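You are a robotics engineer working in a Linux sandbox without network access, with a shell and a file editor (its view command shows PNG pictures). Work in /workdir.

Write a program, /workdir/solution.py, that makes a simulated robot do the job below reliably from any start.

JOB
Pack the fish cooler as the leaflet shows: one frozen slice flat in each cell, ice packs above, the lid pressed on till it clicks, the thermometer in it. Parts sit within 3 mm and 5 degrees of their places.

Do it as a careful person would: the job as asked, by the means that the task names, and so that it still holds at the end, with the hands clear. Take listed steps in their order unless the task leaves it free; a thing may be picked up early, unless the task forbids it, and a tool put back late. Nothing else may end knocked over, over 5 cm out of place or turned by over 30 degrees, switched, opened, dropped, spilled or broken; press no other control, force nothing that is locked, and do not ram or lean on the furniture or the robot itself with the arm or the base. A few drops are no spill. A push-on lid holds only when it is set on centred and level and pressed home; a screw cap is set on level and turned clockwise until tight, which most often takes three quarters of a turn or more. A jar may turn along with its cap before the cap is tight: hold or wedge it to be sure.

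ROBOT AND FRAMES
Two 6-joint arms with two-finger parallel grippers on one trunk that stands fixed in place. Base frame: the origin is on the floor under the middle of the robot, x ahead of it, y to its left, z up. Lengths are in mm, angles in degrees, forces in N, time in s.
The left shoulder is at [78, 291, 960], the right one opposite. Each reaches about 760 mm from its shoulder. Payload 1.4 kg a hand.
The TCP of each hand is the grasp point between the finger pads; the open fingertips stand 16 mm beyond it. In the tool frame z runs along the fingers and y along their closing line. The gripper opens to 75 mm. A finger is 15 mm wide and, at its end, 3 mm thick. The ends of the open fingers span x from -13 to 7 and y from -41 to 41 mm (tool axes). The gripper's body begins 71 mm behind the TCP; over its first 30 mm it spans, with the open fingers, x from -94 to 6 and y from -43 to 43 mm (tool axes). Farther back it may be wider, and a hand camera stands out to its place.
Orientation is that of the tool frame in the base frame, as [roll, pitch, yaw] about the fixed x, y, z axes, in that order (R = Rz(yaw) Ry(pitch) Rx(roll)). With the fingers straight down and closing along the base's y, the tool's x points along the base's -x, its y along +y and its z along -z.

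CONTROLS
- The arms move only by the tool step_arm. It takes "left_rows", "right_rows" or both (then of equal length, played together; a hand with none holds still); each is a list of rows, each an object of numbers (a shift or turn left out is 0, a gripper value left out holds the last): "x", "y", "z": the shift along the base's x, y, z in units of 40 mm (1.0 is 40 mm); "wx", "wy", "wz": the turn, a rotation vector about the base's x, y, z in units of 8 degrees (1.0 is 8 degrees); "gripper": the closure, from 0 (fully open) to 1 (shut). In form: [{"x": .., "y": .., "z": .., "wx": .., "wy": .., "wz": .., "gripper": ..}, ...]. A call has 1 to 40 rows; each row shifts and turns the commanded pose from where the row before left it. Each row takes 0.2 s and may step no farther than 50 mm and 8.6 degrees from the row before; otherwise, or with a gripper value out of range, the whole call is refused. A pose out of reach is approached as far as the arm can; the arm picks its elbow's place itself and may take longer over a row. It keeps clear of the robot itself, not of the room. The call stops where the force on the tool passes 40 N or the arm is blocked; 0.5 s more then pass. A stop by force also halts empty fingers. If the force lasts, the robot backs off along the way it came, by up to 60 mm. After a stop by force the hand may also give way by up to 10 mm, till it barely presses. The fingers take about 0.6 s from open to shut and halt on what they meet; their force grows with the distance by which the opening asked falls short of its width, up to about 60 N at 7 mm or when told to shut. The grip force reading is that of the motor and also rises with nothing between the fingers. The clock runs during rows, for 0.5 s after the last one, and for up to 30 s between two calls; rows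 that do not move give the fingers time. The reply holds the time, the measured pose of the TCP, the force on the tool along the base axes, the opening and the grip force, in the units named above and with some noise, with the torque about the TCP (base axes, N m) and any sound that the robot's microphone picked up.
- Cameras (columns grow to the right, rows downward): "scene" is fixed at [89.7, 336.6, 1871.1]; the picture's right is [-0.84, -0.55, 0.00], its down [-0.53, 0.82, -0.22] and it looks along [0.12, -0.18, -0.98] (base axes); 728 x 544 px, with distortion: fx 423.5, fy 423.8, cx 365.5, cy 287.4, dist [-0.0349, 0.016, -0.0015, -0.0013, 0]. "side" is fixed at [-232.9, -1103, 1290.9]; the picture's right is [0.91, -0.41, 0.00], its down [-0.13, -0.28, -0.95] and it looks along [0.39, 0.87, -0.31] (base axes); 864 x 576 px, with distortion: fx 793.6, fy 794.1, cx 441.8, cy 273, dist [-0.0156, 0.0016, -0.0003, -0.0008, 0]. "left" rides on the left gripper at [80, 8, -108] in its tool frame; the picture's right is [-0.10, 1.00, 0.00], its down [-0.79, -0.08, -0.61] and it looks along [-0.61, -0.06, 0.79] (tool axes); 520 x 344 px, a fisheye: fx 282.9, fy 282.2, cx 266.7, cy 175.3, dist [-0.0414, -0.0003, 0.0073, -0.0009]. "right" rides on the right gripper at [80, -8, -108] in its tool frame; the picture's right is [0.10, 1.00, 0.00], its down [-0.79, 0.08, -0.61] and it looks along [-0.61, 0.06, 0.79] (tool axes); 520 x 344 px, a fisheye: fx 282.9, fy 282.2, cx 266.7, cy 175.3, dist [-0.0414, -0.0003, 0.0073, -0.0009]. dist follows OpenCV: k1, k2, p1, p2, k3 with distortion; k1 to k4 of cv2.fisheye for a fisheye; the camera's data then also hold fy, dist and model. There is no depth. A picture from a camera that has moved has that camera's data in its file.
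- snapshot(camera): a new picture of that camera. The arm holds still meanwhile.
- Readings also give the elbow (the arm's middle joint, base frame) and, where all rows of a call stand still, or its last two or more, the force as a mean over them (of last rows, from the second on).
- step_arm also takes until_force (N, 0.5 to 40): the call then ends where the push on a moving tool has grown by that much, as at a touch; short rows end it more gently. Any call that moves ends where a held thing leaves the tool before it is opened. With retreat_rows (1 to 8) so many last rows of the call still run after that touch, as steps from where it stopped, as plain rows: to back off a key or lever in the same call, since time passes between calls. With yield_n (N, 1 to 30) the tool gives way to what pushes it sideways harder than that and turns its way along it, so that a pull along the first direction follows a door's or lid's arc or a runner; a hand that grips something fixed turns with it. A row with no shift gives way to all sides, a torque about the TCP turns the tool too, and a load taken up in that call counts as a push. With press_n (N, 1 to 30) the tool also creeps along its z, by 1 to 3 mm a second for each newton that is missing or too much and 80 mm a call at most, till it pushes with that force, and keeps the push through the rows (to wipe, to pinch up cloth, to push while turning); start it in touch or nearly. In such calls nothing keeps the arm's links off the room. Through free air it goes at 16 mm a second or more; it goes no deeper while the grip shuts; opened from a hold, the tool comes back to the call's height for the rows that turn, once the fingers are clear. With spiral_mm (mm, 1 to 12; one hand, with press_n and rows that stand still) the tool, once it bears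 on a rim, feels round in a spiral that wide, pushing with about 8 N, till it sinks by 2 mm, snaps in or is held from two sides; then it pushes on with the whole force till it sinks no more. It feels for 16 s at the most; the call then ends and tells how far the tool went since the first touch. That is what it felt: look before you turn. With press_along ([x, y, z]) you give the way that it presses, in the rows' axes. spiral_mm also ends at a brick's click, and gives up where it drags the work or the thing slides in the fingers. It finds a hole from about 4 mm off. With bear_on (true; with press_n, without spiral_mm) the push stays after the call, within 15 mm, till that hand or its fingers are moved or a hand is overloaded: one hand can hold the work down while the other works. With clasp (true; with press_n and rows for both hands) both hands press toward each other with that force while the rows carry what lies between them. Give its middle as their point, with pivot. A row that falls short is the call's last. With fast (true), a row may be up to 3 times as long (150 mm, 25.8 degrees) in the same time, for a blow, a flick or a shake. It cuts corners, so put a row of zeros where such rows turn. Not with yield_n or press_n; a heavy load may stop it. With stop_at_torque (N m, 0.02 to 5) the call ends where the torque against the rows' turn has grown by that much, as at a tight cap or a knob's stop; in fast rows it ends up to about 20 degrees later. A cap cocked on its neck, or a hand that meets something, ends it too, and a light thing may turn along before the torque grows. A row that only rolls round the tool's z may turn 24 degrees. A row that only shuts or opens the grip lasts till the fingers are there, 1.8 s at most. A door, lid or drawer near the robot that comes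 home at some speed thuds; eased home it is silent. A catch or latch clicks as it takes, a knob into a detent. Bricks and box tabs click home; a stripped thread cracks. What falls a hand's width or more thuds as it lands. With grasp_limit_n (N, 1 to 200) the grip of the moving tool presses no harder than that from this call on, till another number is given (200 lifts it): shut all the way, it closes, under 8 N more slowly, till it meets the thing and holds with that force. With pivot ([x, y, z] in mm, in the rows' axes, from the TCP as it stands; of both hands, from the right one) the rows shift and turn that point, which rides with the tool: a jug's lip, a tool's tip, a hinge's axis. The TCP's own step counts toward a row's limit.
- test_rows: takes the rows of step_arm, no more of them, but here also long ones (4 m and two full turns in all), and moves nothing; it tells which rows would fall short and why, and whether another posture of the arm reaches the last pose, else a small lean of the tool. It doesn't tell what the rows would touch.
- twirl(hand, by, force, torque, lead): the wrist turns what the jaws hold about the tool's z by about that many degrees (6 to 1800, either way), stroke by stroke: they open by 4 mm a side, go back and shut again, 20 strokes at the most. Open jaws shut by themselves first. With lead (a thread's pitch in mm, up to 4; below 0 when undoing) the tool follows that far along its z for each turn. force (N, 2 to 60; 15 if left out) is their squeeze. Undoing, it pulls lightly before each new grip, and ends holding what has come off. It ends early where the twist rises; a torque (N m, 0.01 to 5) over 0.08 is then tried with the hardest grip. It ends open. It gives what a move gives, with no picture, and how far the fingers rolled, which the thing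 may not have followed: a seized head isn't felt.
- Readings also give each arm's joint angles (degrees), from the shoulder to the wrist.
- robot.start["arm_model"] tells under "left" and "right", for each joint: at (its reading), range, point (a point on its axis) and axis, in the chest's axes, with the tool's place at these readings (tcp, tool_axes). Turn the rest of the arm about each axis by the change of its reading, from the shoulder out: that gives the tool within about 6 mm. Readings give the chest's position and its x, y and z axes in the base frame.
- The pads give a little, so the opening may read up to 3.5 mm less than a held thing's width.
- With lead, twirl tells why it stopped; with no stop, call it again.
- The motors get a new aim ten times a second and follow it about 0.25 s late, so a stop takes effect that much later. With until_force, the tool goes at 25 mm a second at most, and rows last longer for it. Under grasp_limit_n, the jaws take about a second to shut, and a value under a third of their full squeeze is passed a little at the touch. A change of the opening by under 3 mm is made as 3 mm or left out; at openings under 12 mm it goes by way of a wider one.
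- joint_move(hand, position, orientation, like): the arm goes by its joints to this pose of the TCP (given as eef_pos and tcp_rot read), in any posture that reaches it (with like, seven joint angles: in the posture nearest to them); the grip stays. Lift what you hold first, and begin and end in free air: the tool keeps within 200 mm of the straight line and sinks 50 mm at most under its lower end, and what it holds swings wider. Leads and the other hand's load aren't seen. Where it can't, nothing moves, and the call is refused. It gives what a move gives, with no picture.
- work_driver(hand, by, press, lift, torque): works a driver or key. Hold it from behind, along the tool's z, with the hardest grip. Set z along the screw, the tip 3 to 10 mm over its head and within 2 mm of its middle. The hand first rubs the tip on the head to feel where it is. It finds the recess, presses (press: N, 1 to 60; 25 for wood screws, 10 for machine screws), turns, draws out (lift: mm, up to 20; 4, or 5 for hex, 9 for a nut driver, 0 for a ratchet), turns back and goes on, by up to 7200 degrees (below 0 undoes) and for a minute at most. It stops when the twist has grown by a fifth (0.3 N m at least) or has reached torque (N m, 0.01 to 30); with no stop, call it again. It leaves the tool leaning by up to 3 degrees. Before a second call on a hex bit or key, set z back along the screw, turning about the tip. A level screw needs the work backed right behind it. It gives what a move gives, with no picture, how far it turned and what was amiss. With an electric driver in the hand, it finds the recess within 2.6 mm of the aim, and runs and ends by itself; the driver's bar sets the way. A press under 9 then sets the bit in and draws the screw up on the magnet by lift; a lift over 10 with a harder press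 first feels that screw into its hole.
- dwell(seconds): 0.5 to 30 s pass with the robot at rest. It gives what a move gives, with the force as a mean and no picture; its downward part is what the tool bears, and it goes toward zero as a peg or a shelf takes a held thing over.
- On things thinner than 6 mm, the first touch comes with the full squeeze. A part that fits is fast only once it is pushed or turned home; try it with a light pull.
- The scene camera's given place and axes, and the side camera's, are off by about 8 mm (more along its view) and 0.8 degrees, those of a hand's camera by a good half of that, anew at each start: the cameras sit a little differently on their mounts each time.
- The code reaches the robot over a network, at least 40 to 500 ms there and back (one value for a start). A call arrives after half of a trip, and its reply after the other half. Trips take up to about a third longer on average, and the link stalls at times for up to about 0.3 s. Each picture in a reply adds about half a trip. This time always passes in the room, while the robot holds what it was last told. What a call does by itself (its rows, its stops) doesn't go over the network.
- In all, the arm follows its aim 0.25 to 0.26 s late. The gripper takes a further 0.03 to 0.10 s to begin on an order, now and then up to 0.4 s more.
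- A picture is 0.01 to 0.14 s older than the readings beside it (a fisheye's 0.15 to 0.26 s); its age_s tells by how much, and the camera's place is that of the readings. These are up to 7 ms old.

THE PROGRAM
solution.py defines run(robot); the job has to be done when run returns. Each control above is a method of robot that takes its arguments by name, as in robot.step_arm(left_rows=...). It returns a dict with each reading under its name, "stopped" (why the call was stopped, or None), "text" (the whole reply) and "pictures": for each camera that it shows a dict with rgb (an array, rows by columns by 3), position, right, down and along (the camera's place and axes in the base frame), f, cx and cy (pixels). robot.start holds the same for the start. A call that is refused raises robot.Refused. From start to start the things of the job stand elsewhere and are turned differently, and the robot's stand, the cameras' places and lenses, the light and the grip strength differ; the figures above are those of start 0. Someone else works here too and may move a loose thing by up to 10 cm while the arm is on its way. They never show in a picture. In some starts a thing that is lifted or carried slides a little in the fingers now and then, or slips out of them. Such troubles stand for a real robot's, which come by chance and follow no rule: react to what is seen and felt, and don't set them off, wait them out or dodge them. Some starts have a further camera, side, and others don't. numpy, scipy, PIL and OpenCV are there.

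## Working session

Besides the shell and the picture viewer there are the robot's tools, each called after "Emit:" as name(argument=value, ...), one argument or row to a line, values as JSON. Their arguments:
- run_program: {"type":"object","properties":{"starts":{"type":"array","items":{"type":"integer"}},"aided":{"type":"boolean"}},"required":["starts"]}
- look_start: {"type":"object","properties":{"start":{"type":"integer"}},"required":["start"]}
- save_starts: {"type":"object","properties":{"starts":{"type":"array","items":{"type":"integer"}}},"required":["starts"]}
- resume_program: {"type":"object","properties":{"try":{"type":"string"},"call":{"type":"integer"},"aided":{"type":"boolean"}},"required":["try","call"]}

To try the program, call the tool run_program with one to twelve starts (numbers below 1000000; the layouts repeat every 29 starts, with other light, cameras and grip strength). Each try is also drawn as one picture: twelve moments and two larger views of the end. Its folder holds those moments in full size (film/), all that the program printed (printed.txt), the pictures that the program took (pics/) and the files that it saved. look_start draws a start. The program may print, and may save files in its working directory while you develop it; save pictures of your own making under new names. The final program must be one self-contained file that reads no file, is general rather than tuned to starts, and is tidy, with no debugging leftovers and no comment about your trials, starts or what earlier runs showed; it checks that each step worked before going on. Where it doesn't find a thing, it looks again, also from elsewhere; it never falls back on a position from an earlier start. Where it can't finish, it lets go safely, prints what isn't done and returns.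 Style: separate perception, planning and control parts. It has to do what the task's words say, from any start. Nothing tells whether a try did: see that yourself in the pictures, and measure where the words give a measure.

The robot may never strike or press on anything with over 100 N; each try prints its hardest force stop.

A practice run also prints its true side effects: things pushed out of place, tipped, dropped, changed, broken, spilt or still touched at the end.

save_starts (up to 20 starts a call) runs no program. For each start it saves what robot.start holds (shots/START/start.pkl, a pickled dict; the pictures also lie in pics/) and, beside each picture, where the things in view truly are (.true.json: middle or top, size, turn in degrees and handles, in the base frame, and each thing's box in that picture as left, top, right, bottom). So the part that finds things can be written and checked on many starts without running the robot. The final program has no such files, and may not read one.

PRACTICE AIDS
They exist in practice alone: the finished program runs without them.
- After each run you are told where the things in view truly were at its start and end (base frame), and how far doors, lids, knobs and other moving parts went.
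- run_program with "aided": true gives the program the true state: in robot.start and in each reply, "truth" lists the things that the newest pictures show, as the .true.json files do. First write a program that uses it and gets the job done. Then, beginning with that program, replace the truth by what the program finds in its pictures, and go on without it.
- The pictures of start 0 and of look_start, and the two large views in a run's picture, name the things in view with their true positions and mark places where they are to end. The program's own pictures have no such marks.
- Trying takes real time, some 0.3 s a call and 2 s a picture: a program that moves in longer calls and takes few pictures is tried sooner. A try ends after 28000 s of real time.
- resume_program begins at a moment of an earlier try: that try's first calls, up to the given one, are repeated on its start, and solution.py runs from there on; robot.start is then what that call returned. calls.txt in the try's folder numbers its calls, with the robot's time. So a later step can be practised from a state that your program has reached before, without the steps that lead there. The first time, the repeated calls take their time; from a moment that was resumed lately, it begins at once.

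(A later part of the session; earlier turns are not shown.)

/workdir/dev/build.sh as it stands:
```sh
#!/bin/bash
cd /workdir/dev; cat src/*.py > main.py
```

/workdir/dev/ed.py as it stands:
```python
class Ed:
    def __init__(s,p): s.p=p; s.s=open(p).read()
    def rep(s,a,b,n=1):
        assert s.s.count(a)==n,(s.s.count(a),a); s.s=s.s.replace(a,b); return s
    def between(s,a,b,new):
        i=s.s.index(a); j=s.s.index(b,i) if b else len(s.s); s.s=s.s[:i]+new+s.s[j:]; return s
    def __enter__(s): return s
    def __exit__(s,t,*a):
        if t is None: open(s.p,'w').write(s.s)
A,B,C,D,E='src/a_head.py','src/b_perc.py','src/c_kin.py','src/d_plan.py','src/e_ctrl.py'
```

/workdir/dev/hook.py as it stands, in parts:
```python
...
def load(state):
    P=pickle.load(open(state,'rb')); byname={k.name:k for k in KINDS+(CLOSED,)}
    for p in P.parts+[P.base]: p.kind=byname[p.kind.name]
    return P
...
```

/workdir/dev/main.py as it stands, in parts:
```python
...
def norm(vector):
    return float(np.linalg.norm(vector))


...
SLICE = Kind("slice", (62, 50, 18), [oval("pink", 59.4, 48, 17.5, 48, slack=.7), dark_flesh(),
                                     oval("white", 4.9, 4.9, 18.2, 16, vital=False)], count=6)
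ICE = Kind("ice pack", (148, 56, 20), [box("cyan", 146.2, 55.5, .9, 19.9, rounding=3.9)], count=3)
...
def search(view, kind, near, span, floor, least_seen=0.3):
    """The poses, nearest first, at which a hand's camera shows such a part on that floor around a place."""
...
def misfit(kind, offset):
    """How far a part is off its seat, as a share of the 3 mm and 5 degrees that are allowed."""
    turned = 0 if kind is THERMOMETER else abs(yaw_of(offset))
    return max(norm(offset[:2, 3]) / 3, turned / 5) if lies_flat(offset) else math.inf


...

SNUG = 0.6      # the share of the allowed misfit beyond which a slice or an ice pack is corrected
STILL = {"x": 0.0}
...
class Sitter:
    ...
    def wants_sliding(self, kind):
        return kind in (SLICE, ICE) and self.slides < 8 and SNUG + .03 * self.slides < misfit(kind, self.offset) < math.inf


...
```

View /workdir/shots/38/pics/000_scene.png

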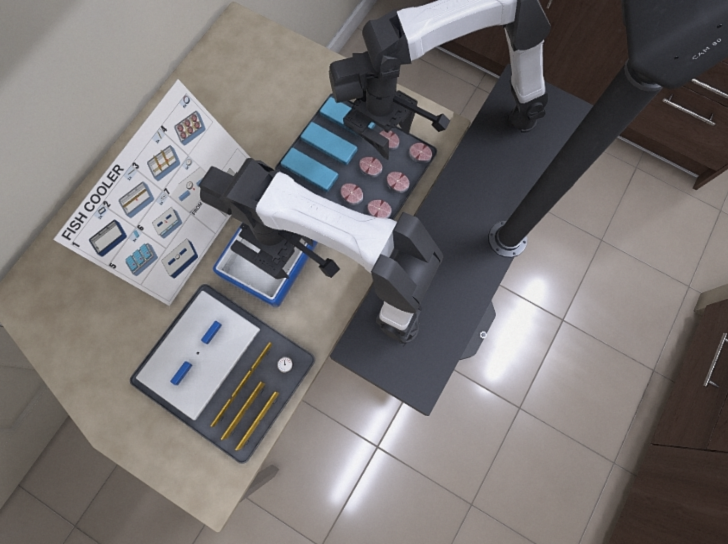

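Emit:
run_program(
  starts=[42,31,38,35,21],
  aided=true,
)

```text
start 42: the program ran to its end; ended at 1199 s after 833 calls; force stops 0; side effects: none; picture: runs/024_start42/film.png
truly, at the start (base frame, mm): blue cooler base middle [476.0, 66.0, 771.0], turned -94.0 degrees; long divider middle [361.0, 411.0, 756.0], turned -91.0 degrees; cross divider middle [322.0, 457.0, 765.0], turned -91.0 degrees; cross divider middle [282.0, 458.0, 765.0], turned -91.0 degrees; frozen fish slice middle [311.0, -139.0, 753.0], turned -84.0 degrees; frozen fish slice middle [307.0, -231.0, 753.0], turned -98.0 degrees; frozen fish slice middle [304.0, -323.0, 753.0], turned -89.0 degrees; frozen fish slice middle [393.0, -142.0, 753.0], turned -101.0 degrees; frozen fish slice middle [381.0, -245.0, 753.0], turned -9.0 degrees; frozen fish slice middle [387.0, -325.0, 753.0], turned 84.0 degrees; ice pack middle [524.0, -147.0, 754.0], turned -92.0 degrees; ice pack middle [520.0, -239.0, 754.0], turned -92.0 degrees; ice pack middle [517.0, -330.0, 754.0], turned -92.0 degrees; round thermometer middle [299.0, 322.0, 761.0], turned -91.0 degrees; white cooler lid middle [489.0, 408.0, 762.0], turned -91.0 degrees; right fish tray middle [433.0, -235.0, 745.0], turned -92.0 degrees
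truly, at the end (base frame, mm): blue cooler base middle [477.0, 70.0, 771.0], turned -94.0 degrees; long divider middle [477.0, 70.0, 764.0], turned 86.0 degrees; cross divider middle [474.0, 31.0, 773.0], turned 176.0 degrees; cross divider middle [480.0, 109.0, 773.0], turned 176.0 degrees; frozen fish slice middle [519.0, 142.0, 761.0], turned -95.0 degrees; frozen fish slice middle [435.0, -4.0, 761.0], turned -93.0 degrees; frozen fish slice middle [443.0, 148.0, 761.0], turned -94.0 degrees; frozen fish slice middle [514.0, 68.0, 761.0], turned -95.0 degrees; frozen fish slice middle [440.0, 73.0, 761.0], turned -94.0 degrees; frozen fish slice middle [510.0, -10.0, 761.0], turned 87.0 degrees; ice pack middle [478.0, 70.0, 786.0], turned -94.0 degrees; ice pack middle [473.0, -7.0, 786.0], turned -94.0 degrees; round thermometer middle [478.0, 71.0, 814.0], turned -94.0 degrees; white cooler lid middle [477.0, 70.0, 817.0], turned -94.0 degrees; left fish tray middle [421.0, 409.0, 752.0], turned -91.0 degrees; right fish tray middle [433.0, -235.0, 745.0], turned -92.0 degrees
Setback: the ice pack is not under the hand.
Setback: the ice pack does not lie as expected.
LEFT []

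start 31: the program ran to its end; ended at 1489 s after 904 calls; force stops 0; side effects: none; picture: runs/024_start31/film.png
truly, at the start (base frame, mm): blue cooler base middle [488.0, 119.0, 771.0], turned -79.0 degrees; long divider middle [370.0, 429.0, 756.0], turned -91.0 degrees; cross divider middle [331.0, 475.0, 765.0], turned -91.0 degrees; cross divider middle [291.0, 476.0, 765.0], turned -91.0 degrees; frozen fish slice middle [291.0, -98.0, 753.0], turned -81.0 degrees; frozen fish slice middle [292.0, -190.0, 753.0], turned -95.0 degrees; frozen fish slice middle [293.0, -282.0, 753.0], turned -86.0 degrees; frozen fish slice middle [374.0, -97.0, 753.0], turned -98.0 degrees; frozen fish slice middle [375.0, -189.0, 753.0], turned -84.0 degrees; frozen fish slice middle [376.0, -281.0, 753.0], turned 87.0 degrees; ice pack middle [504.0, -95.0, 754.0], turned -89.0 degrees; ice pack middle [505.0, -187.0, 754.0], turned -89.0 degrees; ice pack middle [506.0, -279.0, 754.0], turned -89.0 degrees; round thermometer middle [308.0, 341.0, 761.0], turned -91.0 degrees; white cooler lid middle [498.0, 427.0, 762.0], turned -91.0 degrees; right fish tray middle [418.0, -188.0, 745.0], turned -89.0 degrees
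truly, at the end (base frame, mm): blue cooler base middle [484.0, 121.0, 771.0], turned -79.0 degrees; long divider middle [485.0, 121.0, 764.0], turned 101.0 degrees; cross divider middle [478.0, 159.0, 773.0], turned -169.0 degrees; cross divider middle [493.0, 84.0, 773.0], turned -169.0 degrees; frozen fish slice middle [505.0, 202.0, 761.0], turned -79.0 degrees; frozen fish slice middle [431.0, 187.0, 761.0], turned -78.0 degrees; frozen fish slice middle [520.0, 129.0, 761.0], turned -79.0 degrees; frozen fish slice middle [538.0, 53.0, 761.0], turned -80.0 degrees; frozen fish slice middle [463.0, 38.0, 761.0], turned -78.0 degrees; frozen fish slice middle [446.0, 114.0, 761.0], turned 101.0 degrees; ice pack middle [499.0, 47.0, 786.0], turned -79.0 degrees; ice pack middle [470.0, 196.0, 786.0], turned -79.0 degrees; ice pack middle [484.0, 121.0, 786.0], turned -79.0 degrees; round thermometer middle [485.0, 121.0, 813.0], turned -79.0 degrees; white cooler lid middle [484.0, 121.0, 816.0], turned -79.0 degrees; left fish tray middle [430.0, 428.0, 752.0], turned -91.0 degrees
Setback: the right hand was stopped (stopped in row 9 (right hand): the held thing left the tool; the commanded pose is now the measured one).
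LEFT []

start 38: the program ran to its end; ended at 1169 s after 793 calls; force stops 0; side effects: none; picture: runs/024_start38/film.png
truly, at the start (base frame, mm): blue cooler base middle [435.0, 272.0, 771.0], turned -88.0 degrees; long divider middle [314.0, 584.0, 756.0], turned -92.0 degrees; cross divider middle [275.0, 631.0, 765.0], turned -92.0 degrees; cross divider middle [236.0, 632.0, 765.0], turned -92.0 degrees; frozen fish slice middle [262.0, 46.0, 753.0], turned -83.0 degrees; frozen fish slice middle [260.0, -46.0, 753.0], turned -97.0 degrees; frozen fish slice middle [249.0, -150.0, 753.0], turned 89.0 degrees; frozen fish slice middle [345.0, 44.0, 753.0], turned -100.0 degrees; frozen fish slice middle [343.0, -48.0, 753.0], turned -86.0 degrees; frozen fish slice middle [342.0, -139.0, 753.0], turned 85.0 degrees; ice pack middle [475.0, 42.0, 754.0], turned -91.0 degrees; ice pack middle [473.0, -50.0, 754.0], turned -91.0 degrees; ice pack middle [471.0, -142.0, 754.0], turned -91.0 degrees; round thermometer middle [250.0, 497.0, 761.0], turned -92.0 degrees; white cooler lid middle [441.0, 579.0, 762.0], turned -92.0 degrees; right fish tray middle [386.0, -48.0, 745.0], turned -91.0 degrees
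truly, at the end (base frame, mm): blue cooler base middle [434.0, 271.0, 771.0], turned -88.0 degrees; long divider middle [434.0, 271.0, 764.0], turned -88.0 degrees; cross divider middle [432.0, 310.0, 773.0], turned -178.0 degrees; cross divider middle [435.0, 233.0, 773.0], turned -178.0 degrees; frozen fish slice middle [399.0, 194.0, 761.0], turned -88.0 degrees; frozen fish slice middle [395.0, 269.0, 761.0], turned -89.0 degrees; frozen fish slice middle [392.0, 345.0, 761.0], turned 92.0 degrees; frozen fish slice middle [471.0, 274.0, 761.0], turned -88.0 degrees; frozen fish slice middle [474.0, 197.0, 761.0], turned -88.0 degrees; frozen fish slice middle [468.0, 347.0, 761.0], turned 92.0 degrees; ice pack middle [438.0, 195.0, 786.0], turned -88.0 degrees; ice pack middle [435.0, 271.0, 786.0], turned -87.0 degrees; ice pack middle [432.0, 347.0, 786.0], turned -88.0 degrees; round thermometer middle [435.0, 271.0, 813.0], turned -88.0 degrees; white cooler lid middle [434.0, 271.0, 816.0], turned -88.0 degrees; left fish tray middle [374.0, 582.0, 752.0], turned -92.0 degrees
Setback: the slice is not under the hand.
Setback: the slice does not lie as expected.
LEFT []

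start 35: the program ran to its end; ended at 1768 s after 1071 calls; force stops 0; side effects: none; picture: runs/024_start35/film.png
truly, at the start (base frame, mm): blue cooler base middle [580.0, 125.0, 771.0], turned -91.0 degrees; long divider middle [457.0, 417.0, 756.0], turned -90.0 degrees; cross divider middle [417.0, 462.0, 765.0], turned -90.0 degrees; cross divider middle [377.0, 462.0, 765.0], turned -90.0 degrees; frozen fish slice middle [412.0, -77.0, 753.0], turned -85.0 degrees; frozen fish slice middle [408.0, -169.0, 753.0], turned -99.0 degrees; frozen fish slice middle [403.0, -261.0, 753.0], turned -90.0 degrees; frozen fish slice middle [495.0, -82.0, 753.0], turned -102.0 degrees; frozen fish slice middle [490.0, -173.0, 753.0], turned -88.0 degrees; frozen fish slice middle [486.0, -265.0, 753.0], turned 83.0 degrees; ice pack middle [626.0, -88.0, 754.0], turned -93.0 degrees; ice pack middle [621.0, -180.0, 754.0], turned -93.0 degrees; ice pack middle [616.0, -272.0, 754.0], turned -93.0 degrees; round thermometer middle [397.0, 327.0, 761.0], turned -90.0 degrees; white cooler lid middle [585.0, 417.0, 762.0], turned -90.0 degrees; left fish tray middle [517.0, 417.0, 752.0], turned -90.0 degrees
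truly, at the end (base frame, mm): blue cooler base middle [521.0, 130.0, 771.0], turned -91.0 degrees; long divider middle [521.0, 130.0, 764.0], turned -91.0 degrees; cross divider middle [521.0, 92.0, 773.0], turned 179.0 degrees; cross divider middle [522.0, 169.0, 773.0], turned 179.0 degrees; frozen fish slice middle [559.0, 129.0, 761.0], turned -92.0 degrees; frozen fish slice middle [560.0, 205.0, 761.0], turned -91.0 degrees; frozen fish slice middle [482.0, 55.0, 761.0], turned -91.0 degrees; frozen fish slice middle [483.0, 131.0, 761.0], turned -91.0 degrees; frozen fish slice middle [485.0, 206.0, 761.0], turned -91.0 degrees; frozen fish slice middle [555.0, 54.0, 761.0], turned 88.0 degrees; ice pack middle [519.0, 54.0, 786.0], turned -91.0 degrees; ice pack middle [521.0, 131.0, 786.0], turned -91.0 degrees; ice pack middle [522.0, 207.0, 786.0], turned -91.0 degrees; round thermometer middle [522.0, 129.0, 814.0], turned -93.0 degrees; white cooler lid middle [521.0, 130.0, 817.0], turned -91.0 degrees; left fish tray middle [515.0, 417.0, 752.0], turned -90.0 degrees
LEFT []

start 21: the program ran to its end; ended at 1538 s after 1068 calls; force stops 0; side effects: none; picture: runs/024_start21/film.png
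truly, at the start (base frame, mm): blue cooler base middle [569.0, 308.0, 771.0], turned -94.0 degrees; long divider middle [471.0, 606.0, 756.0], turned -88.0 degrees; cross divider middle [429.0, 649.0, 765.0], turned -88.0 degrees; cross divider middle [389.0, 648.0, 765.0], turned -88.0 degrees; frozen fish slice middle [402.0, 79.0, 753.0], turned -84.0 degrees; frozen fish slice middle [398.0, -13.0, 753.0], turned -98.0 degrees; frozen fish slice middle [395.0, -105.0, 753.0], turned -89.0 degrees; frozen fish slice middle [484.0, 76.0, 753.0], turned -101.0 degrees; frozen fish slice middle [481.0, -16.0, 753.0], turned -87.0 degrees; frozen fish slice middle [479.0, -107.0, 753.0], turned 84.0 degrees; ice pack middle [615.0, 72.0, 754.0], turned -92.0 degrees; ice pack middle [611.0, -20.0, 754.0], turned -92.0 degrees; ice pack middle [608.0, -112.0, 754.0], turned -92.0 degrees; round thermometer middle [415.0, 513.0, 761.0], turned -88.0 degrees; white cooler lid middle [599.0, 611.0, 762.0], turned -88.0 degrees
truly, at the end (base frame, mm): blue cooler base middle [526.0, 308.0, 771.0], turned -93.0 degrees; long divider middle [527.0, 308.0, 764.0], turned -93.0 degrees; cross divider middle [529.0, 347.0, 773.0], turned 177.0 degrees; cross divider middle [525.0, 269.0, 773.0], turned 177.0 degrees; frozen fish slice middle [490.0, 311.0, 761.0], turned -93.0 degrees; frozen fish slice middle [484.0, 235.0, 761.0], turned -94.0 degrees; frozen fish slice middle [566.0, 306.0, 761.0], turned -93.0 degrees; frozen fish slice middle [493.0, 385.0, 761.0], turned -93.0 degrees; frozen fish slice middle [561.0, 232.0, 761.0], turned -93.0 degrees; frozen fish slice middle [570.0, 382.0, 761.0], turned 86.0 degrees; ice pack middle [521.0, 233.0, 786.0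], turned -93.0 degrees; ice pack middle [528.0, 308.0, 786.0], turned -93.0 degrees; ice pack middle [531.0, 385.0, 786.0], turned -93.0 degrees; round thermometer middle [526.0, 307.0, 814.0], turned -93.0 degrees; white cooler lid middle [527.0, 308.0, 817.0], turned -93.0 degrees; left fish tray middle [530.0, 608.0, 752.0], turned -88.0 degrees
Setback: the right hand was stopped (stopped in row 5 (right hand): the held thing left the tool; the commanded pose is now the measured one).
LEFT []
```

View /workdir/runs/024_start35/film.png

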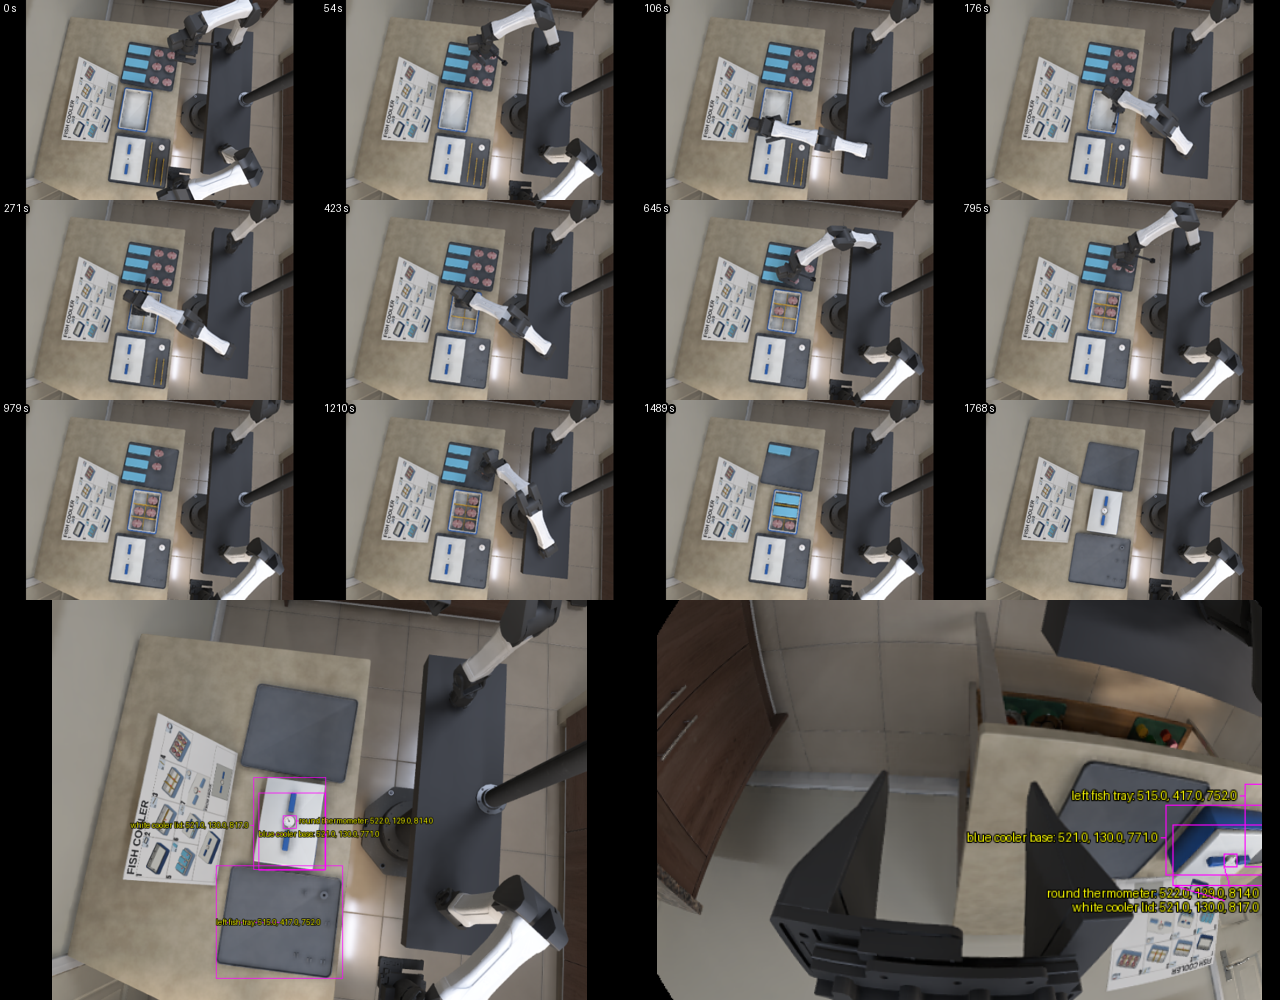

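```bash
cd /workdir/runs/024_start35; ls; ls film; tail -3 calls.txt | cut -c1-200; cat printed.txt | tail
```

```text
calls.txt
film
film.png
log.txt
main_copy.py
mot.pkl
o
pics
printed.txt
raw
solution.py
state_1002.pkl
state_1023.pkl
state_1067.pkl
state_122.pkl
state_125.pkl
state_171.pkl
state_226.pkl
state_229.pkl
state_265.pkl
state_309.pkl
state_351.pkl
state_383.pkl
state_423.pkl
state_45.pkl
state_450.pkl
state_489.pkl
state_533.pkl
state_568.pkl
state_600.pkl
state_637.pkl
state_66.pkl
state_669.pkl
state_702.pkl
state_744.pkl
state_749.pkl
state_799.pkl
state_833.pkl
state_888.pkl
state_922.pkl
state_966.pkl
state_969.pkl
00_0s.png
01_54s.png
02_106s.png
03_176s.png
04_271s.png
05_423s.png
06_645s.png
07_795s.png
08_979s.png
09_1210s.png
10_1489s.png
11_1768s.png
1069 1763.0 s step_arm
1070 1763.4 s snapshot
1071 1768.3 s step_arm
LEFT []
```

```bash
cd /workdir/dev; cat > z2.py <<'EOF'
"""per seat history: python3 z2.py GLOB"""
import sys,glob,re,numpy as np
for d in sorted(glob.glob('../runs/'+sys.argv[1])):
    print('==',d[8:]); H={}; last=None
    for l in open(d+'/log.txt'):
        m=re.search(r'SEAT ([a-z ]+) \[([^\]]*)\] (?:\[([^\]]*)\]|None) ?(?:truth \[([^\]]*)\])?',l)
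        if m:
            k=(m[1][:5],tuple(np.round(np.array(m[2].split(),float)).astype(int).tolist())); v=np.array(m[3].split(),float) if m[3] else None
            t=np.array(m[4].split(),float) if m[4] else None
            H.setdefault(k,[]).append((v,t)); last=k
        elif 'SLIDE' in l: H[last].append('S')
    for k,h in H.items():
        s=' '.join('S' if x=='S' else 'None' if x[0] is None else '(%.1f,%.1f)'%tuple(x[0][:2]) for x in h)
        v,t=[x for x in h if x!='S'][-1]
        if k[0] in('slice','ice p') or v is None or np.hypot(*v[:2])>1.5: print('  ',k,s,'' if t is None else 'T(%.1f,%.1f)'%tuple(t[:2]))
EOF
python3 z2.py '024*'; cat > ev.py <<'EOF'
"""end check from numbers: lines 'name; bx by byaw; x y [yaw], ...' for the slices and ice packs"""
import sys,numpy as np
for l in sys.stdin:
    if not l.strip(): continue
    n,b,sl,ic=l.split(';'); bx,by,a=map(float,b.split()); a=np.radians(a); R=np.array([[np.cos(a),np.sin(a)],[-np.sin(a),np.cos(a)]])
    out=[]
    for txt,seats in ((sl,[(x,y) for x in(-76.7,0,76.7) for y in(-37.6,37.6)]),(ic,[(x,0) for x in(-76.7,0,76.7)])):
        P=(np.array(txt.split(),float).reshape(-1,2)-(bx,by))@R.T
        D=np.linalg.norm(P[:,None]-np.array(seats)[None],axis=2); out.append(' '.join('%.1f'%d for d in D.min(1))+(' DUP' if len(set(D.argmin(1)))<len(P) else ''))
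    print(n,'slices',out[0],'| ice',out[1])
EOF
python3 ev.py <<'EOF'
42; 477 70 -94; 519 142 435 -4 443 148 514 68 440 73 510 -10; 478 70 473 -7
31; 484 121 -79; 505 202 431 187 520 129 538 53 463 38 446 114; 499 47 470 196 484 121
38; 434 271 -88; 399 194 395 269 392 345 471 274 474 197 468 347; 438 195 435 271 432 347
35; 521 130 -91; 559 129 560 205 482 55 483 131 485 206 555 54; 519 54 521 131 522 207
21; 526 308 -93; 490 311 484 235 566 306 493 385 561 232 570 382; 521 233 528 308 531 385
EOF
```

```text
== 024_start21
   ('slice', (-77, 38)) (1.1,-1.1) T(1.3,-1.8)
   ('slice', (0, 38)) (-0.2,3.0) (-0.2,2.9) S (-0.3,2.5) (-0.4,2.3) S (-0.9,-0.8) T(-0.4,-1.4)
   ('slice', (77, 38)) (1.6,1.0) (1.7,1.1) S (-0.3,0.6) T(-0.3,2.1)
   ('slice', (-77, -38)) (2.9,-1.9) (2.8,-2.0) S (-0.2,-1.5) T(-1.7,-2.3)
   ('slice', (0, -38)) (3.5,0.3) (3.6,0.2) S (2.6,0.2) (2.4,0.3) S (-1.2,-0.0) T(-2.5,0.2)
   ('slice', (77, -38)) (0.0,2.5) (-0.1,2.2) S (-1.0,2.2) (-1.3,2.1) S (-1.2,0.1) T(-2.5,0.5)
   ('ice p', (-77, 0)) (1.0,-0.7) T(1.0,-0.5)
   ('ice p', (0, 0)) (-0.3,0.4) T(-1.1,0.9)
   ('ice p', (77, 0)) (-0.2,-0.9) T(-1.0,-0.5)
== 024_start31
   ('slice', (-77, -38)) (1.1,-2.2) (0.9,-2.3) S (-1.3,-0.1) T(-1.3,0.1)
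   ('slice', (77, -38)) (1.2,0.9) T(0.0,0.9)
   ('slice', (-77, 38)) (-2.1,-1.4) (-2.1,-1.4) S (-2.1,-0.4) (-2.1,-0.5) S (-0.7,0.5) T(-0.0,-0.9)
   ('slice', (0, 38)) (0.1,-0.2) T(2.0,-1.3)
   ('slice', (77, 38)) (0.9,0.9) T(0.3,0.1)
   ('slice', (0, -38)) (1.1,-0.4) T(0.7,-0.3)
   ('ice p', (-77, 0)) (0.5,-0.6) T(0.4,-1.4)
   ('ice p', (0, 0)) (0.4,0.3) T(1.0,-0.2)
   ('ice p', (77, 0)) (0.3,0.8) T(0.4,0.2)
== 024_start35
   ('slice', (0, -38)) (1.9,1.2) (1.6,0.9) S (-0.4,-0.3) T(-1.4,0.3)
   ('slice', (-77, 38)) (-1.1,-1.3) T(0.1,-1.0)
   ('slice', (0, 38)) (1.3,-1.8) (1.4,-1.9) S (-0.4,-0.7) T(0.4,-0.3)
   ('slice', (77, -38)) (2.1,1.3) (1.7,1.5) S (-0.3,-0.2) T(-0.1,0.0)
   ('slice', (77, 38)) (-0.8,1.9) (-0.9,2.1) S (-0.9,0.9) T(-1.3,1.3)
   ('slice', (-77, -38)) (1.5,-1.1) (1.3,-1.1) T(1.3,-1.3)
   ('ice p', (-77, 0)) (-0.4,-0.2) T(-0.3,-0.7)
   ('ice p', (0, 0)) (-0.1,-1.1) T(-1.0,-1.0)
   ('ice p', (77, 0)) (-0.4,-0.6) T(-0.7,-0.3)
== 024_start38
   ('slice', (-77, -38)) (0.8,-1.5) T(1.2,-1.4)
   ('slice', (0, -38)) (0.2,-1.6) T(0.5,-1.7)
   ('slice', (77, -38)) (2.5,1.9) (2.2,2.0) S (0.4,1.5) T(0.9,0.9)
   ('slice', (-77, 38)) (0.2,-1.4) T(0.1,-1.0)
   ('slice', (0, 38)) (1.3,-0.7) T(1.4,0.6)
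   ('slice', (77, 38)) (2.1,1.1) (2.0,1.2) S (0.9,0.7) T(0.8,1.3)
   ('ice p', (-77, 0)) (-0.9,-0.8) T(-2.3,-0.6)
   ('ice p', (0, 0)) (-1.0,-0.2) T(-1.0,0.0)
   ('ice p', (77, 0)) (-0.7,0.4) T(-0.7,0.7)
== 024_start42
   ('slice', (0, -38)) (0.6,-1.0) T(0.6,-0.6)
   ('slice', (77, -38)) (0.9,1.4) T(1.7,2.0)
   ('slice', (-77, -38)) (2.1,-0.5) (2.1,-0.7) S (-1.3,1.3) (-1.3,1.2) T(-0.8,-0.2)
   ('slice', (-77, 38)) (-1.4,-0.4) T(-0.9,0.0)
   ('slice', (0, 38)) (-2.6,0.2) (-2.6,0.2) S (-1.5,-0.2) T(-1.5,-0.5)
   ('slice', (77, 38)) (1.1,1.0) T(0.8,1.2)
   ('ice p', (-77, 0)) (-1.0,0.5) T(-1.4,0.4)
   ('ice p', (0, 0)) (-1.0,-0.3) T(-1.0,-0.1)
   ('ice p', (77, 0)) (-1.0,-0.5) T(-1.6,-0.6)
42 slices 2.1 0.9 2.2 0.8 0.6 1.2 | ice 1.0 1.4
31 slices 1.9 2.6 1.2 2.5 1.4 1.1 | ice 1.3 0.7 0.0
38 slices 1.0 1.6 2.2 1.8 1.4 2.2 | ice 1.5 1.0 0.9
35 slices 0.5 1.0 1.0 0.5 1.4 2.6 | ice 1.0 1.0 0.5
21 slices 1.9 1.7 2.5 1.7 3.0 2.5 | ice 1.9 2.0 1.1
```

```bash
cd /workdir/runs; for d in 0*_start*; do [ -f $d/log.txt ] && awk -v d=$d '/MOVE/{n++; m=$0} /SETBACK.*(left the tool|slipped|not seen in)/{print d, "move#"n, $1, substr(m,index(m,"MOVE"),40), "|", substr($0,index($0,"SETBACK"),50)} END{if(n>9)print d, "moves", n, $1}' $d/log.txt; done; echo; for d in 0*_start*; do [ -f $d/log.txt ] && awk -v d=$d '/MOVE/{n++; m=$0} /   load /{s=$0; sub(/.*\[/,"",s); sub(/\]/,"",s); split(s,v," "); if(v[1]*v[1]+v[3]*v[3]>12|| v[5]*v[5]>25) print d,"move#"n,$1,substr(m,index(m,"MOVE"),30),s}' $d/log.txt; done | grep -E "^0(1[5-9]|2)"
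```

```text
009_start19 move#6 [294/434s] MOVE ('slice', 'left', 'tilt', 24, 'cost | SETBACK the slice is not seen in the fingers
010_start0 move#2 [69/177s] MOVE long divider left tilt 0 cost 0.0 ( | SETBACK the long divider is not seen in the finger
010_start0 move#2 [84/199s] MOVE long divider left tilt 0 cost 0.0 ( | SETBACK the long divider is not seen in the finger
010_start0 move#2 [95/216s] MOVE long divider left tilt 0 cost 0.0 ( | SETBACK the long divider is not seen in the finger
010_start0 move#3 [126/279s] MOVE long divider left tilt 0 cost 0.0 ( | SETBACK the long divider is not seen in the finger
010_start0 move#3 [131/287s] MOVE long divider left tilt 0 cost 0.0 ( | SETBACK the long divider is not seen in the finger
010_start0 move#3 [137/297s] MOVE long divider left tilt 0 cost 0.0 ( | SETBACK the long divider is not seen in the finger
010_start0 moves 38 [746/1424s]
010_start19 move#9 [374/511s] MOVE slice left tilt 24 cost 1.7 (376.1  | SETBACK the slice is not seen in the fingers
010_start19 move#9 [380/518s] MOVE slice left tilt 24 cost 1.7 (376.1  | SETBACK the slice is not seen in the fingers
010_start19 move#9 [382/520s] MOVE slice left tilt 24 cost 1.7 (376.1  | SETBACK the slice is not seen in the fingers
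010_start19 move#10 [414/563s] MOVE slice left tilt 24 cost 1.5 (377.6  | SETBACK the slice is not seen in the fingers
010_start19 move#10 [420/570s] MOVE slice left tilt 24 cost 1.5 (377.6  | SETBACK the slice is not seen in the fingers
010_start19 move#10 [425/575s] MOVE slice left tilt 24 cost 1.5 (377.6  | SETBACK the slice is not seen in the fingers
010_start19 move#11 [459/619s] MOVE slice left tilt 24 cost 1.5 (378.0  | SETBACK the slice is not seen in the fingers
010_start19 move#11 [461/622s] MOVE slice left tilt 24 cost 1.5 (378.0  | SETBACK the slice is not seen in the fingers
010_start19 move#11 [463/623s] MOVE slice left tilt 24 cost 1.5 (378.0  | SETBACK the slice is not seen in the fingers
010_start19 move#12 [498/669s] MOVE slice left tilt 24 cost 1.9 (378.6  | SETBACK the slice is not seen in the fingers
010_start19 move#12 [505/677s] MOVE slice left tilt 24 cost 1.9 (378.6  | SETBACK the slice is not seen in the fingers
010_start19 move#12 [511/683s] MOVE slice left tilt 24 cost 1.9 (378.6  | SETBACK the slice is not seen in the fingers
010_start19 move#13 [538/720s] MOVE slice left tilt 28 cost 2.0 (379.8  | SETBACK the slice is not seen in the fingers
010_start19 move#13 [540/721s] MOVE slice left tilt 28 cost 2.0 (379.8  | SETBACK the slice is not seen in the fingers
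010_start19 move#13 [542/722s] MOVE slice left tilt 28 cost 2.0 (379.8  | SETBACK the slice is not seen in the fingers
010_start19 move#14 [572/762s] MOVE slice left tilt 28 cost 2.0 (381.8  | SETBACK the slice is not seen in the fingers
010_start19 move#14 [574/763s] MOVE slice left tilt 28 cost 2.0 (381.8  | SETBACK the slice is not seen in the fingers
010_start19 move#14 [576/764s] MOVE slice left tilt 28 cost 2.0 (381.8  | SETBACK the slice is not seen in the fingers
010_start19 move#15 [602/798s] MOVE slice left tilt 28 cost 2.0 (382.8  | SETBACK the slice is not seen in the fingers
010_start19 move#15 [604/800s] MOVE slice left tilt 28 cost 2.0 (382.8  | SETBACK the slice is not seen in the fingers
010_start19 move#15 [606/801s] MOVE slice left tilt 28 cost 2.0 (382.8  | SETBACK the slice is not seen in the fingers
010_start19 move#16 [636/840s] MOVE slice left tilt 28 cost 2.0 (383.9  | SETBACK the slice is not seen in the fingers
010_start19 move#16 [638/841s] MOVE slice left tilt 28 cost 2.0 (383.9  | SETBACK the slice is not seen in the fingers
010_start19 move#16 [640/842s] MOVE slice left tilt 28 cost 2.0 (383.9  | SETBACK the slice is not seen in the fingers
010_start19 move#17 [671/882s] MOVE slice left tilt 28 cost 2.0 (384.8  | SETBACK the slice is not seen in the fingers
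010_start19 move#17 [673/884s] MOVE slice left tilt 28 cost 2.0 (384.8  | SETBACK the slice is not seen in the fingers
010_start19 move#17 [675/885s] MOVE slice left tilt 28 cost 2.0 (384.8  | SETBACK the slice is not seen in the fingers
010_start19 move#18 [714/933s] MOVE slice left tilt 28 cost 2.0 (386.9  | SETBACK the slice is not seen in the fingers
010_start19 move#18 [716/934s] MOVE slice left tilt 28 cost 2.0 (386.9  | SETBACK the slice is not seen in the fingers
010_start19 move#18 [718/936s] MOVE slice left tilt 28 cost 2.0 (386.9  | SETBACK the slice is not seen in the fingers
010_start19 move#19 [744/971s] MOVE slice left tilt 28 cost 2.0 (389.1  | SETBACK the slice is not seen in the fingers
010_start19 move#19 [746/972s] MOVE slice left tilt 28 cost 2.0 (389.1  | SETBACK the slice is not seen in the fingers
010_start19 move#19 [748/973s] MOVE slice left tilt 28 cost 2.0 (389.1  | SETBACK the slice is not seen in the fingers
010_start19 move#20 [777/1011s] MOVE slice left tilt 28 cost 2.4 (390.4  | SETBACK the slice is not seen in the fingers
010_start19 move#20 [779/1012s] MOVE slice left tilt 28 cost 2.4 (390.4  | SETBACK the slice is not seen in the fingers
010_start19 move#20 [781/1014s] MOVE slice left tilt 28 cost 2.4 (390.4  | SETBACK the slice is not seen in the fingers
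010_start19 move#21 [813/1054s] MOVE slice left tilt 28 cost 3.1 (392.6  | SETBACK the slice is not seen in the fingers
010_start19 move#21 [815/1056s] MOVE slice left tilt 28 cost 3.1 (392.6  | SETBACK the slice is not seen in the fingers
010_start19 move#21 [817/1057s] MOVE slice left tilt 28 cost 3.1 (392.6  | SETBACK the slice is not seen in the fingers
010_start19 move#22 [848/1098s] MOVE slice left tilt 28 cost 3.4 (391.9  | SETBACK the slice is not seen in the fingers
010_start19 move#22 [850/1099s] MOVE slice left tilt 28 cost 3.4 (391.9  | SETBACK the slice is not seen in the fingers
010_start19 move#22 [852/1100s] MOVE slice left tilt 28 cost 3.4 (391.9  | SETBACK the slice is not seen in the fingers
010_start19 move#23 [882/1140s] MOVE slice left tilt 28 cost 3.8 (393.7  | SETBACK the slice is not seen in the fingers
010_start19 move#23 [884/1141s] MOVE slice left tilt 28 cost 3.8 (393.7  | SETBACK the slice is not seen in the fingers
010_start19 move#23 [886/1142s] MOVE slice left tilt 28 cost 3.8 (393.7  | SETBACK the slice is not seen in the fingers
010_start19 moves 34 [1202/1507s]
010_start28 move#2 [61/155s] MOVE long divider left tilt 0 cost 0.0 ( | SETBACK the long divider is not seen in the finger
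010_start28 move#2 [63/157s] MOVE long divider left tilt 0 cost 0.0 ( | SETBACK the long divider is not seen in the finger
010_start28 move#2 [65/159s] MOVE long divider left tilt 0 cost 0.0 ( | SETBACK the long divider is not seen in the finger
010_start28 move#3 [97/215s] MOVE long divider left tilt 0 cost 0.0 ( | SETBACK the long divider is not seen in the finger
010_start28 move#3 [99/218s] MOVE long divider left tilt 0 cost 0.0 ( | SETBACK the long divider is not seen in the finger
010_start28 move#3 [104/225s] MOVE long divider left tilt 0 cost 0.0 ( | SETBACK the long divider is not seen in the finger
010_start28 move#4 [138/285s] MOVE long divider left tilt 0 cost 0.0 ( | SETBACK the long divider is not seen in the finger
010_start28 move#4 [146/296s] MOVE long divider left tilt 0 cost 0.0 ( | SETBACK the long divider is not seen in the finger
010_start28 move#4 [152/305s] MOVE long divider left tilt 0 cost 0.0 ( | SETBACK the long divider is not seen in the finger
010_start28 move#5 [185/364s] MOVE long divider left tilt 0 cost 0.0 ( | SETBACK the long divider is not seen in the finger
010_start28 move#5 [191/372s] MOVE long divider left tilt 0 cost 0.0 ( | SETBACK the long divider is not seen in the finger
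010_start28 move#5 [197/381s] MOVE long divider left tilt 0 cost 0.0 ( | SETBACK the long divider is not seen in the finger
010_start28 move#6 [227/437s] MOVE long divider left tilt 0 cost 0.0 ( | SETBACK the long divider is not seen in the finger
010_start28 move#6 [240/454s] MOVE long divider left tilt 0 cost 0.0 ( | SETBACK the long divider is not seen in the finger
010_start28 move#6 [260/481s] MOVE long divider left tilt 0 cost 0.0 ( | SETBACK the long divider is not seen in the finger
010_start28 move#7 [291/538s] MOVE long divider left tilt 0 cost 0.0 ( | SETBACK the long divider is not seen in the finger
010_start28 move#7 [301/551s] MOVE long divider left tilt 0 cost 0.0 ( | SETBACK the long divider is not seen in the finger
010_start28 move#7 [306/559s] MOVE long divider left tilt 0 cost 0.0 ( | SETBACK the long divider is not seen in the finger
010_start28 move#8 [341/620s] MOVE long divider left tilt 0 cost 0.0 ( | SETBACK the long divider is not seen in the finger
010_start28 move#8 [347/628s] MOVE long divider left tilt 0 cost 0.0 ( | SETBACK the long divider is not seen in the finger
010_start28 move#8 [353/637s] MOVE long divider left tilt 0 cost 0.0 ( | SETBACK the long divider is not seen in the finger
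010_start28 moves 42 [820/1313s]
010_start5 moves 42 [602/1095s]
015_start0 move#14 [596/1044s] MOVE ice pack left tilt 38 cost 2.8 (472 | SETBACK the left hand was stopped (stopped in row 
015_start0 move#14 [597/1048s] MOVE ice pack left tilt 38 cost 2.8 (472 | SETBACK the ice pack has slipped out of the finger
015_start0 moves 18 [698/1224s]
015_start1 moves 16 [667/882s]
015_start28 moves 13 [293/600s]
015_start5 move#6 [322/455s] MOVE slice right tilt 28 cost 2.0 (474.0 | SETBACK the slice is not seen in the fingers
015_start5 move#6 [324/458s] MOVE slice right tilt 28 cost 2.0 (474.0 | SETBACK the slice is not seen in the fingers
015_start5 move#6 [326/459s] MOVE slice right tilt 28 cost 2.0 (474.0 | SETBACK the slice is not seen in the fingers
015_start5 move#6 [328/463s] MOVE slice right tilt 28 cost 2.0 (474.0 | SETBACK the slice is not seen in the fingers
017_start0 move#8 [342/634s] MOVE slice left tilt 4 cost 3.0 (259.2 - | SETBACK the left hand was stopped (stopped in row 
017_start0 moves 18 [880/1527s]
017_start1 move#14 [739/996s] MOVE lid left tilt 8 cost 1.1 (462.2 572 | SETBACK the left hand was stopped (stopped in row 
017_start1 moves 26 [928/1374s]
017_start28 moves 20 [779/1265s]
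017_start5 moves 24 [935/1275s]
018_start0 move#8 [346/651s] MOVE slice right tilt 20 cost 1.0 (350.6 | SETBACK the right hand was stopped (stopped in row
018_start0 moves 18 [867/1531s]
018_start1 moves 15 [997/1344s]
018_start16 move#9 [314/455s] MOVE slice left tilt 28 cost 2.9 (388.8  | SETBACK the left hand was stopped (stopped in row 
018_start16 moves 20 [854/1150s]
018_start24 moves 19 [1045/1533s]
019_start13 moves 17 [293/709s]
019_start18 moves 22 [1176/1512s]
019_start2 moves 17 [293/610s]
019_start26 moves 21 [1071/1761s]
019_start3 moves 22 [972/1398s]
024_start21 move#15 [885/1280s] MOVE ice pack right tilt 30 cost 3.1 (63 | SETBACK the right hand was stopped (stopped in row
024_start21 moves 19 [1068/1538s]
024_start31 move#9 [468/808s] MOVE slice right tilt 4 cost 1.8 (289.8  | SETBACK the right hand was stopped (stopped in row
024_start31 moves 19 [904/1488s]
024_start35 moves 21 [1071/1768s]
024_start38 moves 19 [793/1169s]
024_start42 moves 19 [833/1199s]

015_start0 move#13 [558/981s] MOVE ice pack left tilt 15 cos   5.6  -0.    0.9   0.1 -11.5  -0.1
015_start0 move#15 [636/1121s] MOVE ice pack left tilt 30 cos -10.8   0.3  -0.6  -0.2  -1.5  -0.2
015_start0 move#18 [675/1188s] MOVE ice pack right tilt 38 co  3.7  0.7  0.2 -0.5 -0.5  0.5
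015_start1 move#12 [439/607s] MOVE slice left tilt 0 cost 2.  2.1  0.1 -4.7  0.1  5.   1.7
015_start1 move#13 [511/700s] MOVE ice pack left tilt 15 cos -6.5 -0.1  1.3  0.  12.4  0.1
015_start1 move#13 [521/712s] MOVE ice pack left tilt 15 cos  0.2 -0.  -0.3  0.   9.4 -0.1
015_start5 move#6 [300/432s] MOVE slice right tilt 28 cost  -6.6 -0.1 -2.2  0.1 -2.8  0. 
015_start5 move#6 [322/455s] MOVE slice right tilt 28 cost  322/455s    load m12/32/48 s0.9 NONE
015_start5 move#6 [324/458s] MOVE slice right tilt 28 cost  324/458s    load m6/35/48 s0.3 NONE
015_start5 move#6 [326/459s] MOVE slice right tilt 28 cost  326/459s    load m5/34/48 s0.2 NONE
015_start5 move#6 [328/463s] MOVE slice right tilt 28 cost  328/463s    load m10/36/48 s1.0 NONE
015_start5 move#7 [385/527s] MOVE slice right tilt 28 cost  13.8  0.4 -4.1 -0.   5.6 -0.6
017_start0 move#15 [609/1099s] MOVE ice pack right tilt 30 co  7.3  0.5 -5.  -0.1  2.7 -0.4
017_start0 move#15 [641/1147s] MOVE ice pack right tilt 30 co -7.4 -0.3 -1.8 -0.3 13.5  0.7
017_start5 move#18 [665/938s] MOVE ice pack right tilt 38 co  0.3  0.  -5.2  0.   3.6 -0. 
017_start5 move#20 [741/1034s] MOVE ice pack left tilt 30 cos -0.2 -0.1 -5.8  0.1 -0.8 -0.1
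018_start16 move#17 [690/955s] MOVE ice pack right tilt 15 co  1.  -0.  -5.4 -0.1  0.5  0. 
019_start21 move#2 [76/177s] MOVE long divider left tilt 16 -8.3 -0.7  2.1  0.  -2.5 -0.7
019_start21 move#4 [234/376s] MOVE long divider left tilt 16 -8.2 -0.2  1.3  0.  -1.7 -0.1
019_start21 move#4 [237/380s] MOVE long divider left tilt 16 11.5  0.1  0.1  0.  -0.5  0.3
019_start21 move#6 [344/526s] MOVE cross divider left tilt 1   4.1  -0.3   4.9   0.  -20.1   0.4
019_start26 move#17 [848/1435s] MOVE ice pack right tilt 38 co -0.8  0.1 -4.4  0.3  2.3  0.4
024_start21 move#12 [748/1086s] MOVE ice pack left tilt 38 cos -1.  -0.1 -4.9  0.   2.4 -0.1
024_start42 move#14 [621/920s] MOVE ice pack right tilt 30 co  0.3  0.  -3.7 -0.   1.2  0.3
```

```bash
cd /workdir/dev; cat > z3.py <<'EOF'
import sys,glob,re,pickle,numpy as np
for d in sorted(glob.glob('../runs/0[12]*'))+sorted(glob.glob('../runs/03*')):
    try: L=open(d+'/log.txt').readlines(); M=pickle.load(open(d+'/mot.pkl','rb'))
    except Exception: continue
    n=0
    for l in L:
        if re.search(r'grip 0 ->',l): n+=1; g=l
        if 'MOVE' in l and 'None' not in l[:30]: mv=l
        if 'SETBACK' in l and 'left the tool' in l:
            c=int(l[1:l.index('/')]); c0=int(g[1:g.index('/')])
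            print(d[8:],'grip#',n,g.strip()[:40],mv.split('MOVE')[1][:28],re.search(r'row \d+',l)[0])
            for m in M:
                if c0<=m['call']<=c: print('      ',m['call'],m['who'],m['n'],m['true'][:3,3].round(),m['w'])
EOF
python3 z3.py
```

```text
015_start0 grip# 12 [594/1038s]    grip 0 -> 55.8 30.1  ice pack left tilt 38 cost  row 5
       594 grip 1 [ 462. -131.  766.] 55.8
       595 _follow 8 [ 458. -125.  795.] 55.8
       596 _follow 20 [445. -77. 888.] 26.7
017_start0 grip# 7 [339/627s]    grip 0 -> 48.9 17.7  slice left tilt 4 cost 3.0  row 4
       339 grip 1 [ 260. -148.  773.] 48.9
       340 _follow 9 [ 260. -145.  814.] 48.9
       341 _follow 21 [ 264. -137.  880.] 36.9
       342 _halt 4 [ 263. -136.  877.] 0.0
017_start1 grip# 13 [735/986s]    grip 0 -> 56.5 42.4  lid left tilt 8 cost 1.1 (4 row 3
       735 grip 1 [461. 515. 785.] 56.5
       736 _follow 9 [457. 512. 824.] 56.5
       737 _follow 21 [284. 279. 920.] 58.0
       738 _follow 3 [302. 219. 918.] 30.2
       739 _halt 4 [289. 224. 912.] 0.0
018_start0 grip# 7 [343/643s]    grip 0 -> 49.0 16.1  slice right tilt 20 cost 1. row 9
       343 grip 1 [ 347. -233.  769.] 49.0
       344 _follow 9 [ 345. -235.  815.] 49.0
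       345 _follow 14 [368. -62. 895.] 26.4
       346 _halt 4 [368. -62. 895.] 0.0
018_start16 grip# 6 [311/449s]    grip 0 -> 49.0 16.2  slice left tilt 28 cost 2.9 row 5
       311 grip 1 [ 386. -119.  776.] 49.0
       312 _follow 8 [ 385. -116.  816.] 49.0
       313 _follow 28 [ 389. -108.  884.] 37.1
       314 _halt 4 [ 388. -106.  881.] 10.1
024_start21 grip# 15 [882/1274s]    grip 0 -> 55.9 30.0  ice pack right tilt 30 cost row 5
       882 grip 3 [ 619. -105.  763.] 55.9
       883 _follow 9 [ 613. -107.  798.] 55.9
       884 _follow 13 [ 610. -100.  884.] 35.7
       885 _halt 4 [ 611. -102.  880.] 0.0
024_start31 grip# 8 [466/802s]    grip 0 -> 49.0 16.4  slice right tilt 4 cost 1.8 row 9
       466 grip 3 [ 292. -179.  771.] 49.0
       467 _follow 9 [ 291. -179.  821.] 22.0
       468 _halt 4 [ 291. -179.  820.] 0.0
```

```bash
cd /workdir/dev; python3 - <<'EOF'
from ed import *
with Ed(E) as e:
    e.rep("SNUG = 0.6 ","SNUG = 0.5 ")
    e.rep('''        return kind in (SLICE, ICE) and self.slides < 8 and SNUG + .03 * self.slides < misfit(kind, self.offset) < math.inf
''','''        allowed = SNUG + .04 * self.slides + .1 * (kind is ICE)
        return kind in (SLICE, ICE) and self.slides < 8 and allowed < misfit(kind, self.offset) < math.inf
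''')
EOF
./build.sh
```

```text
(no output)
```

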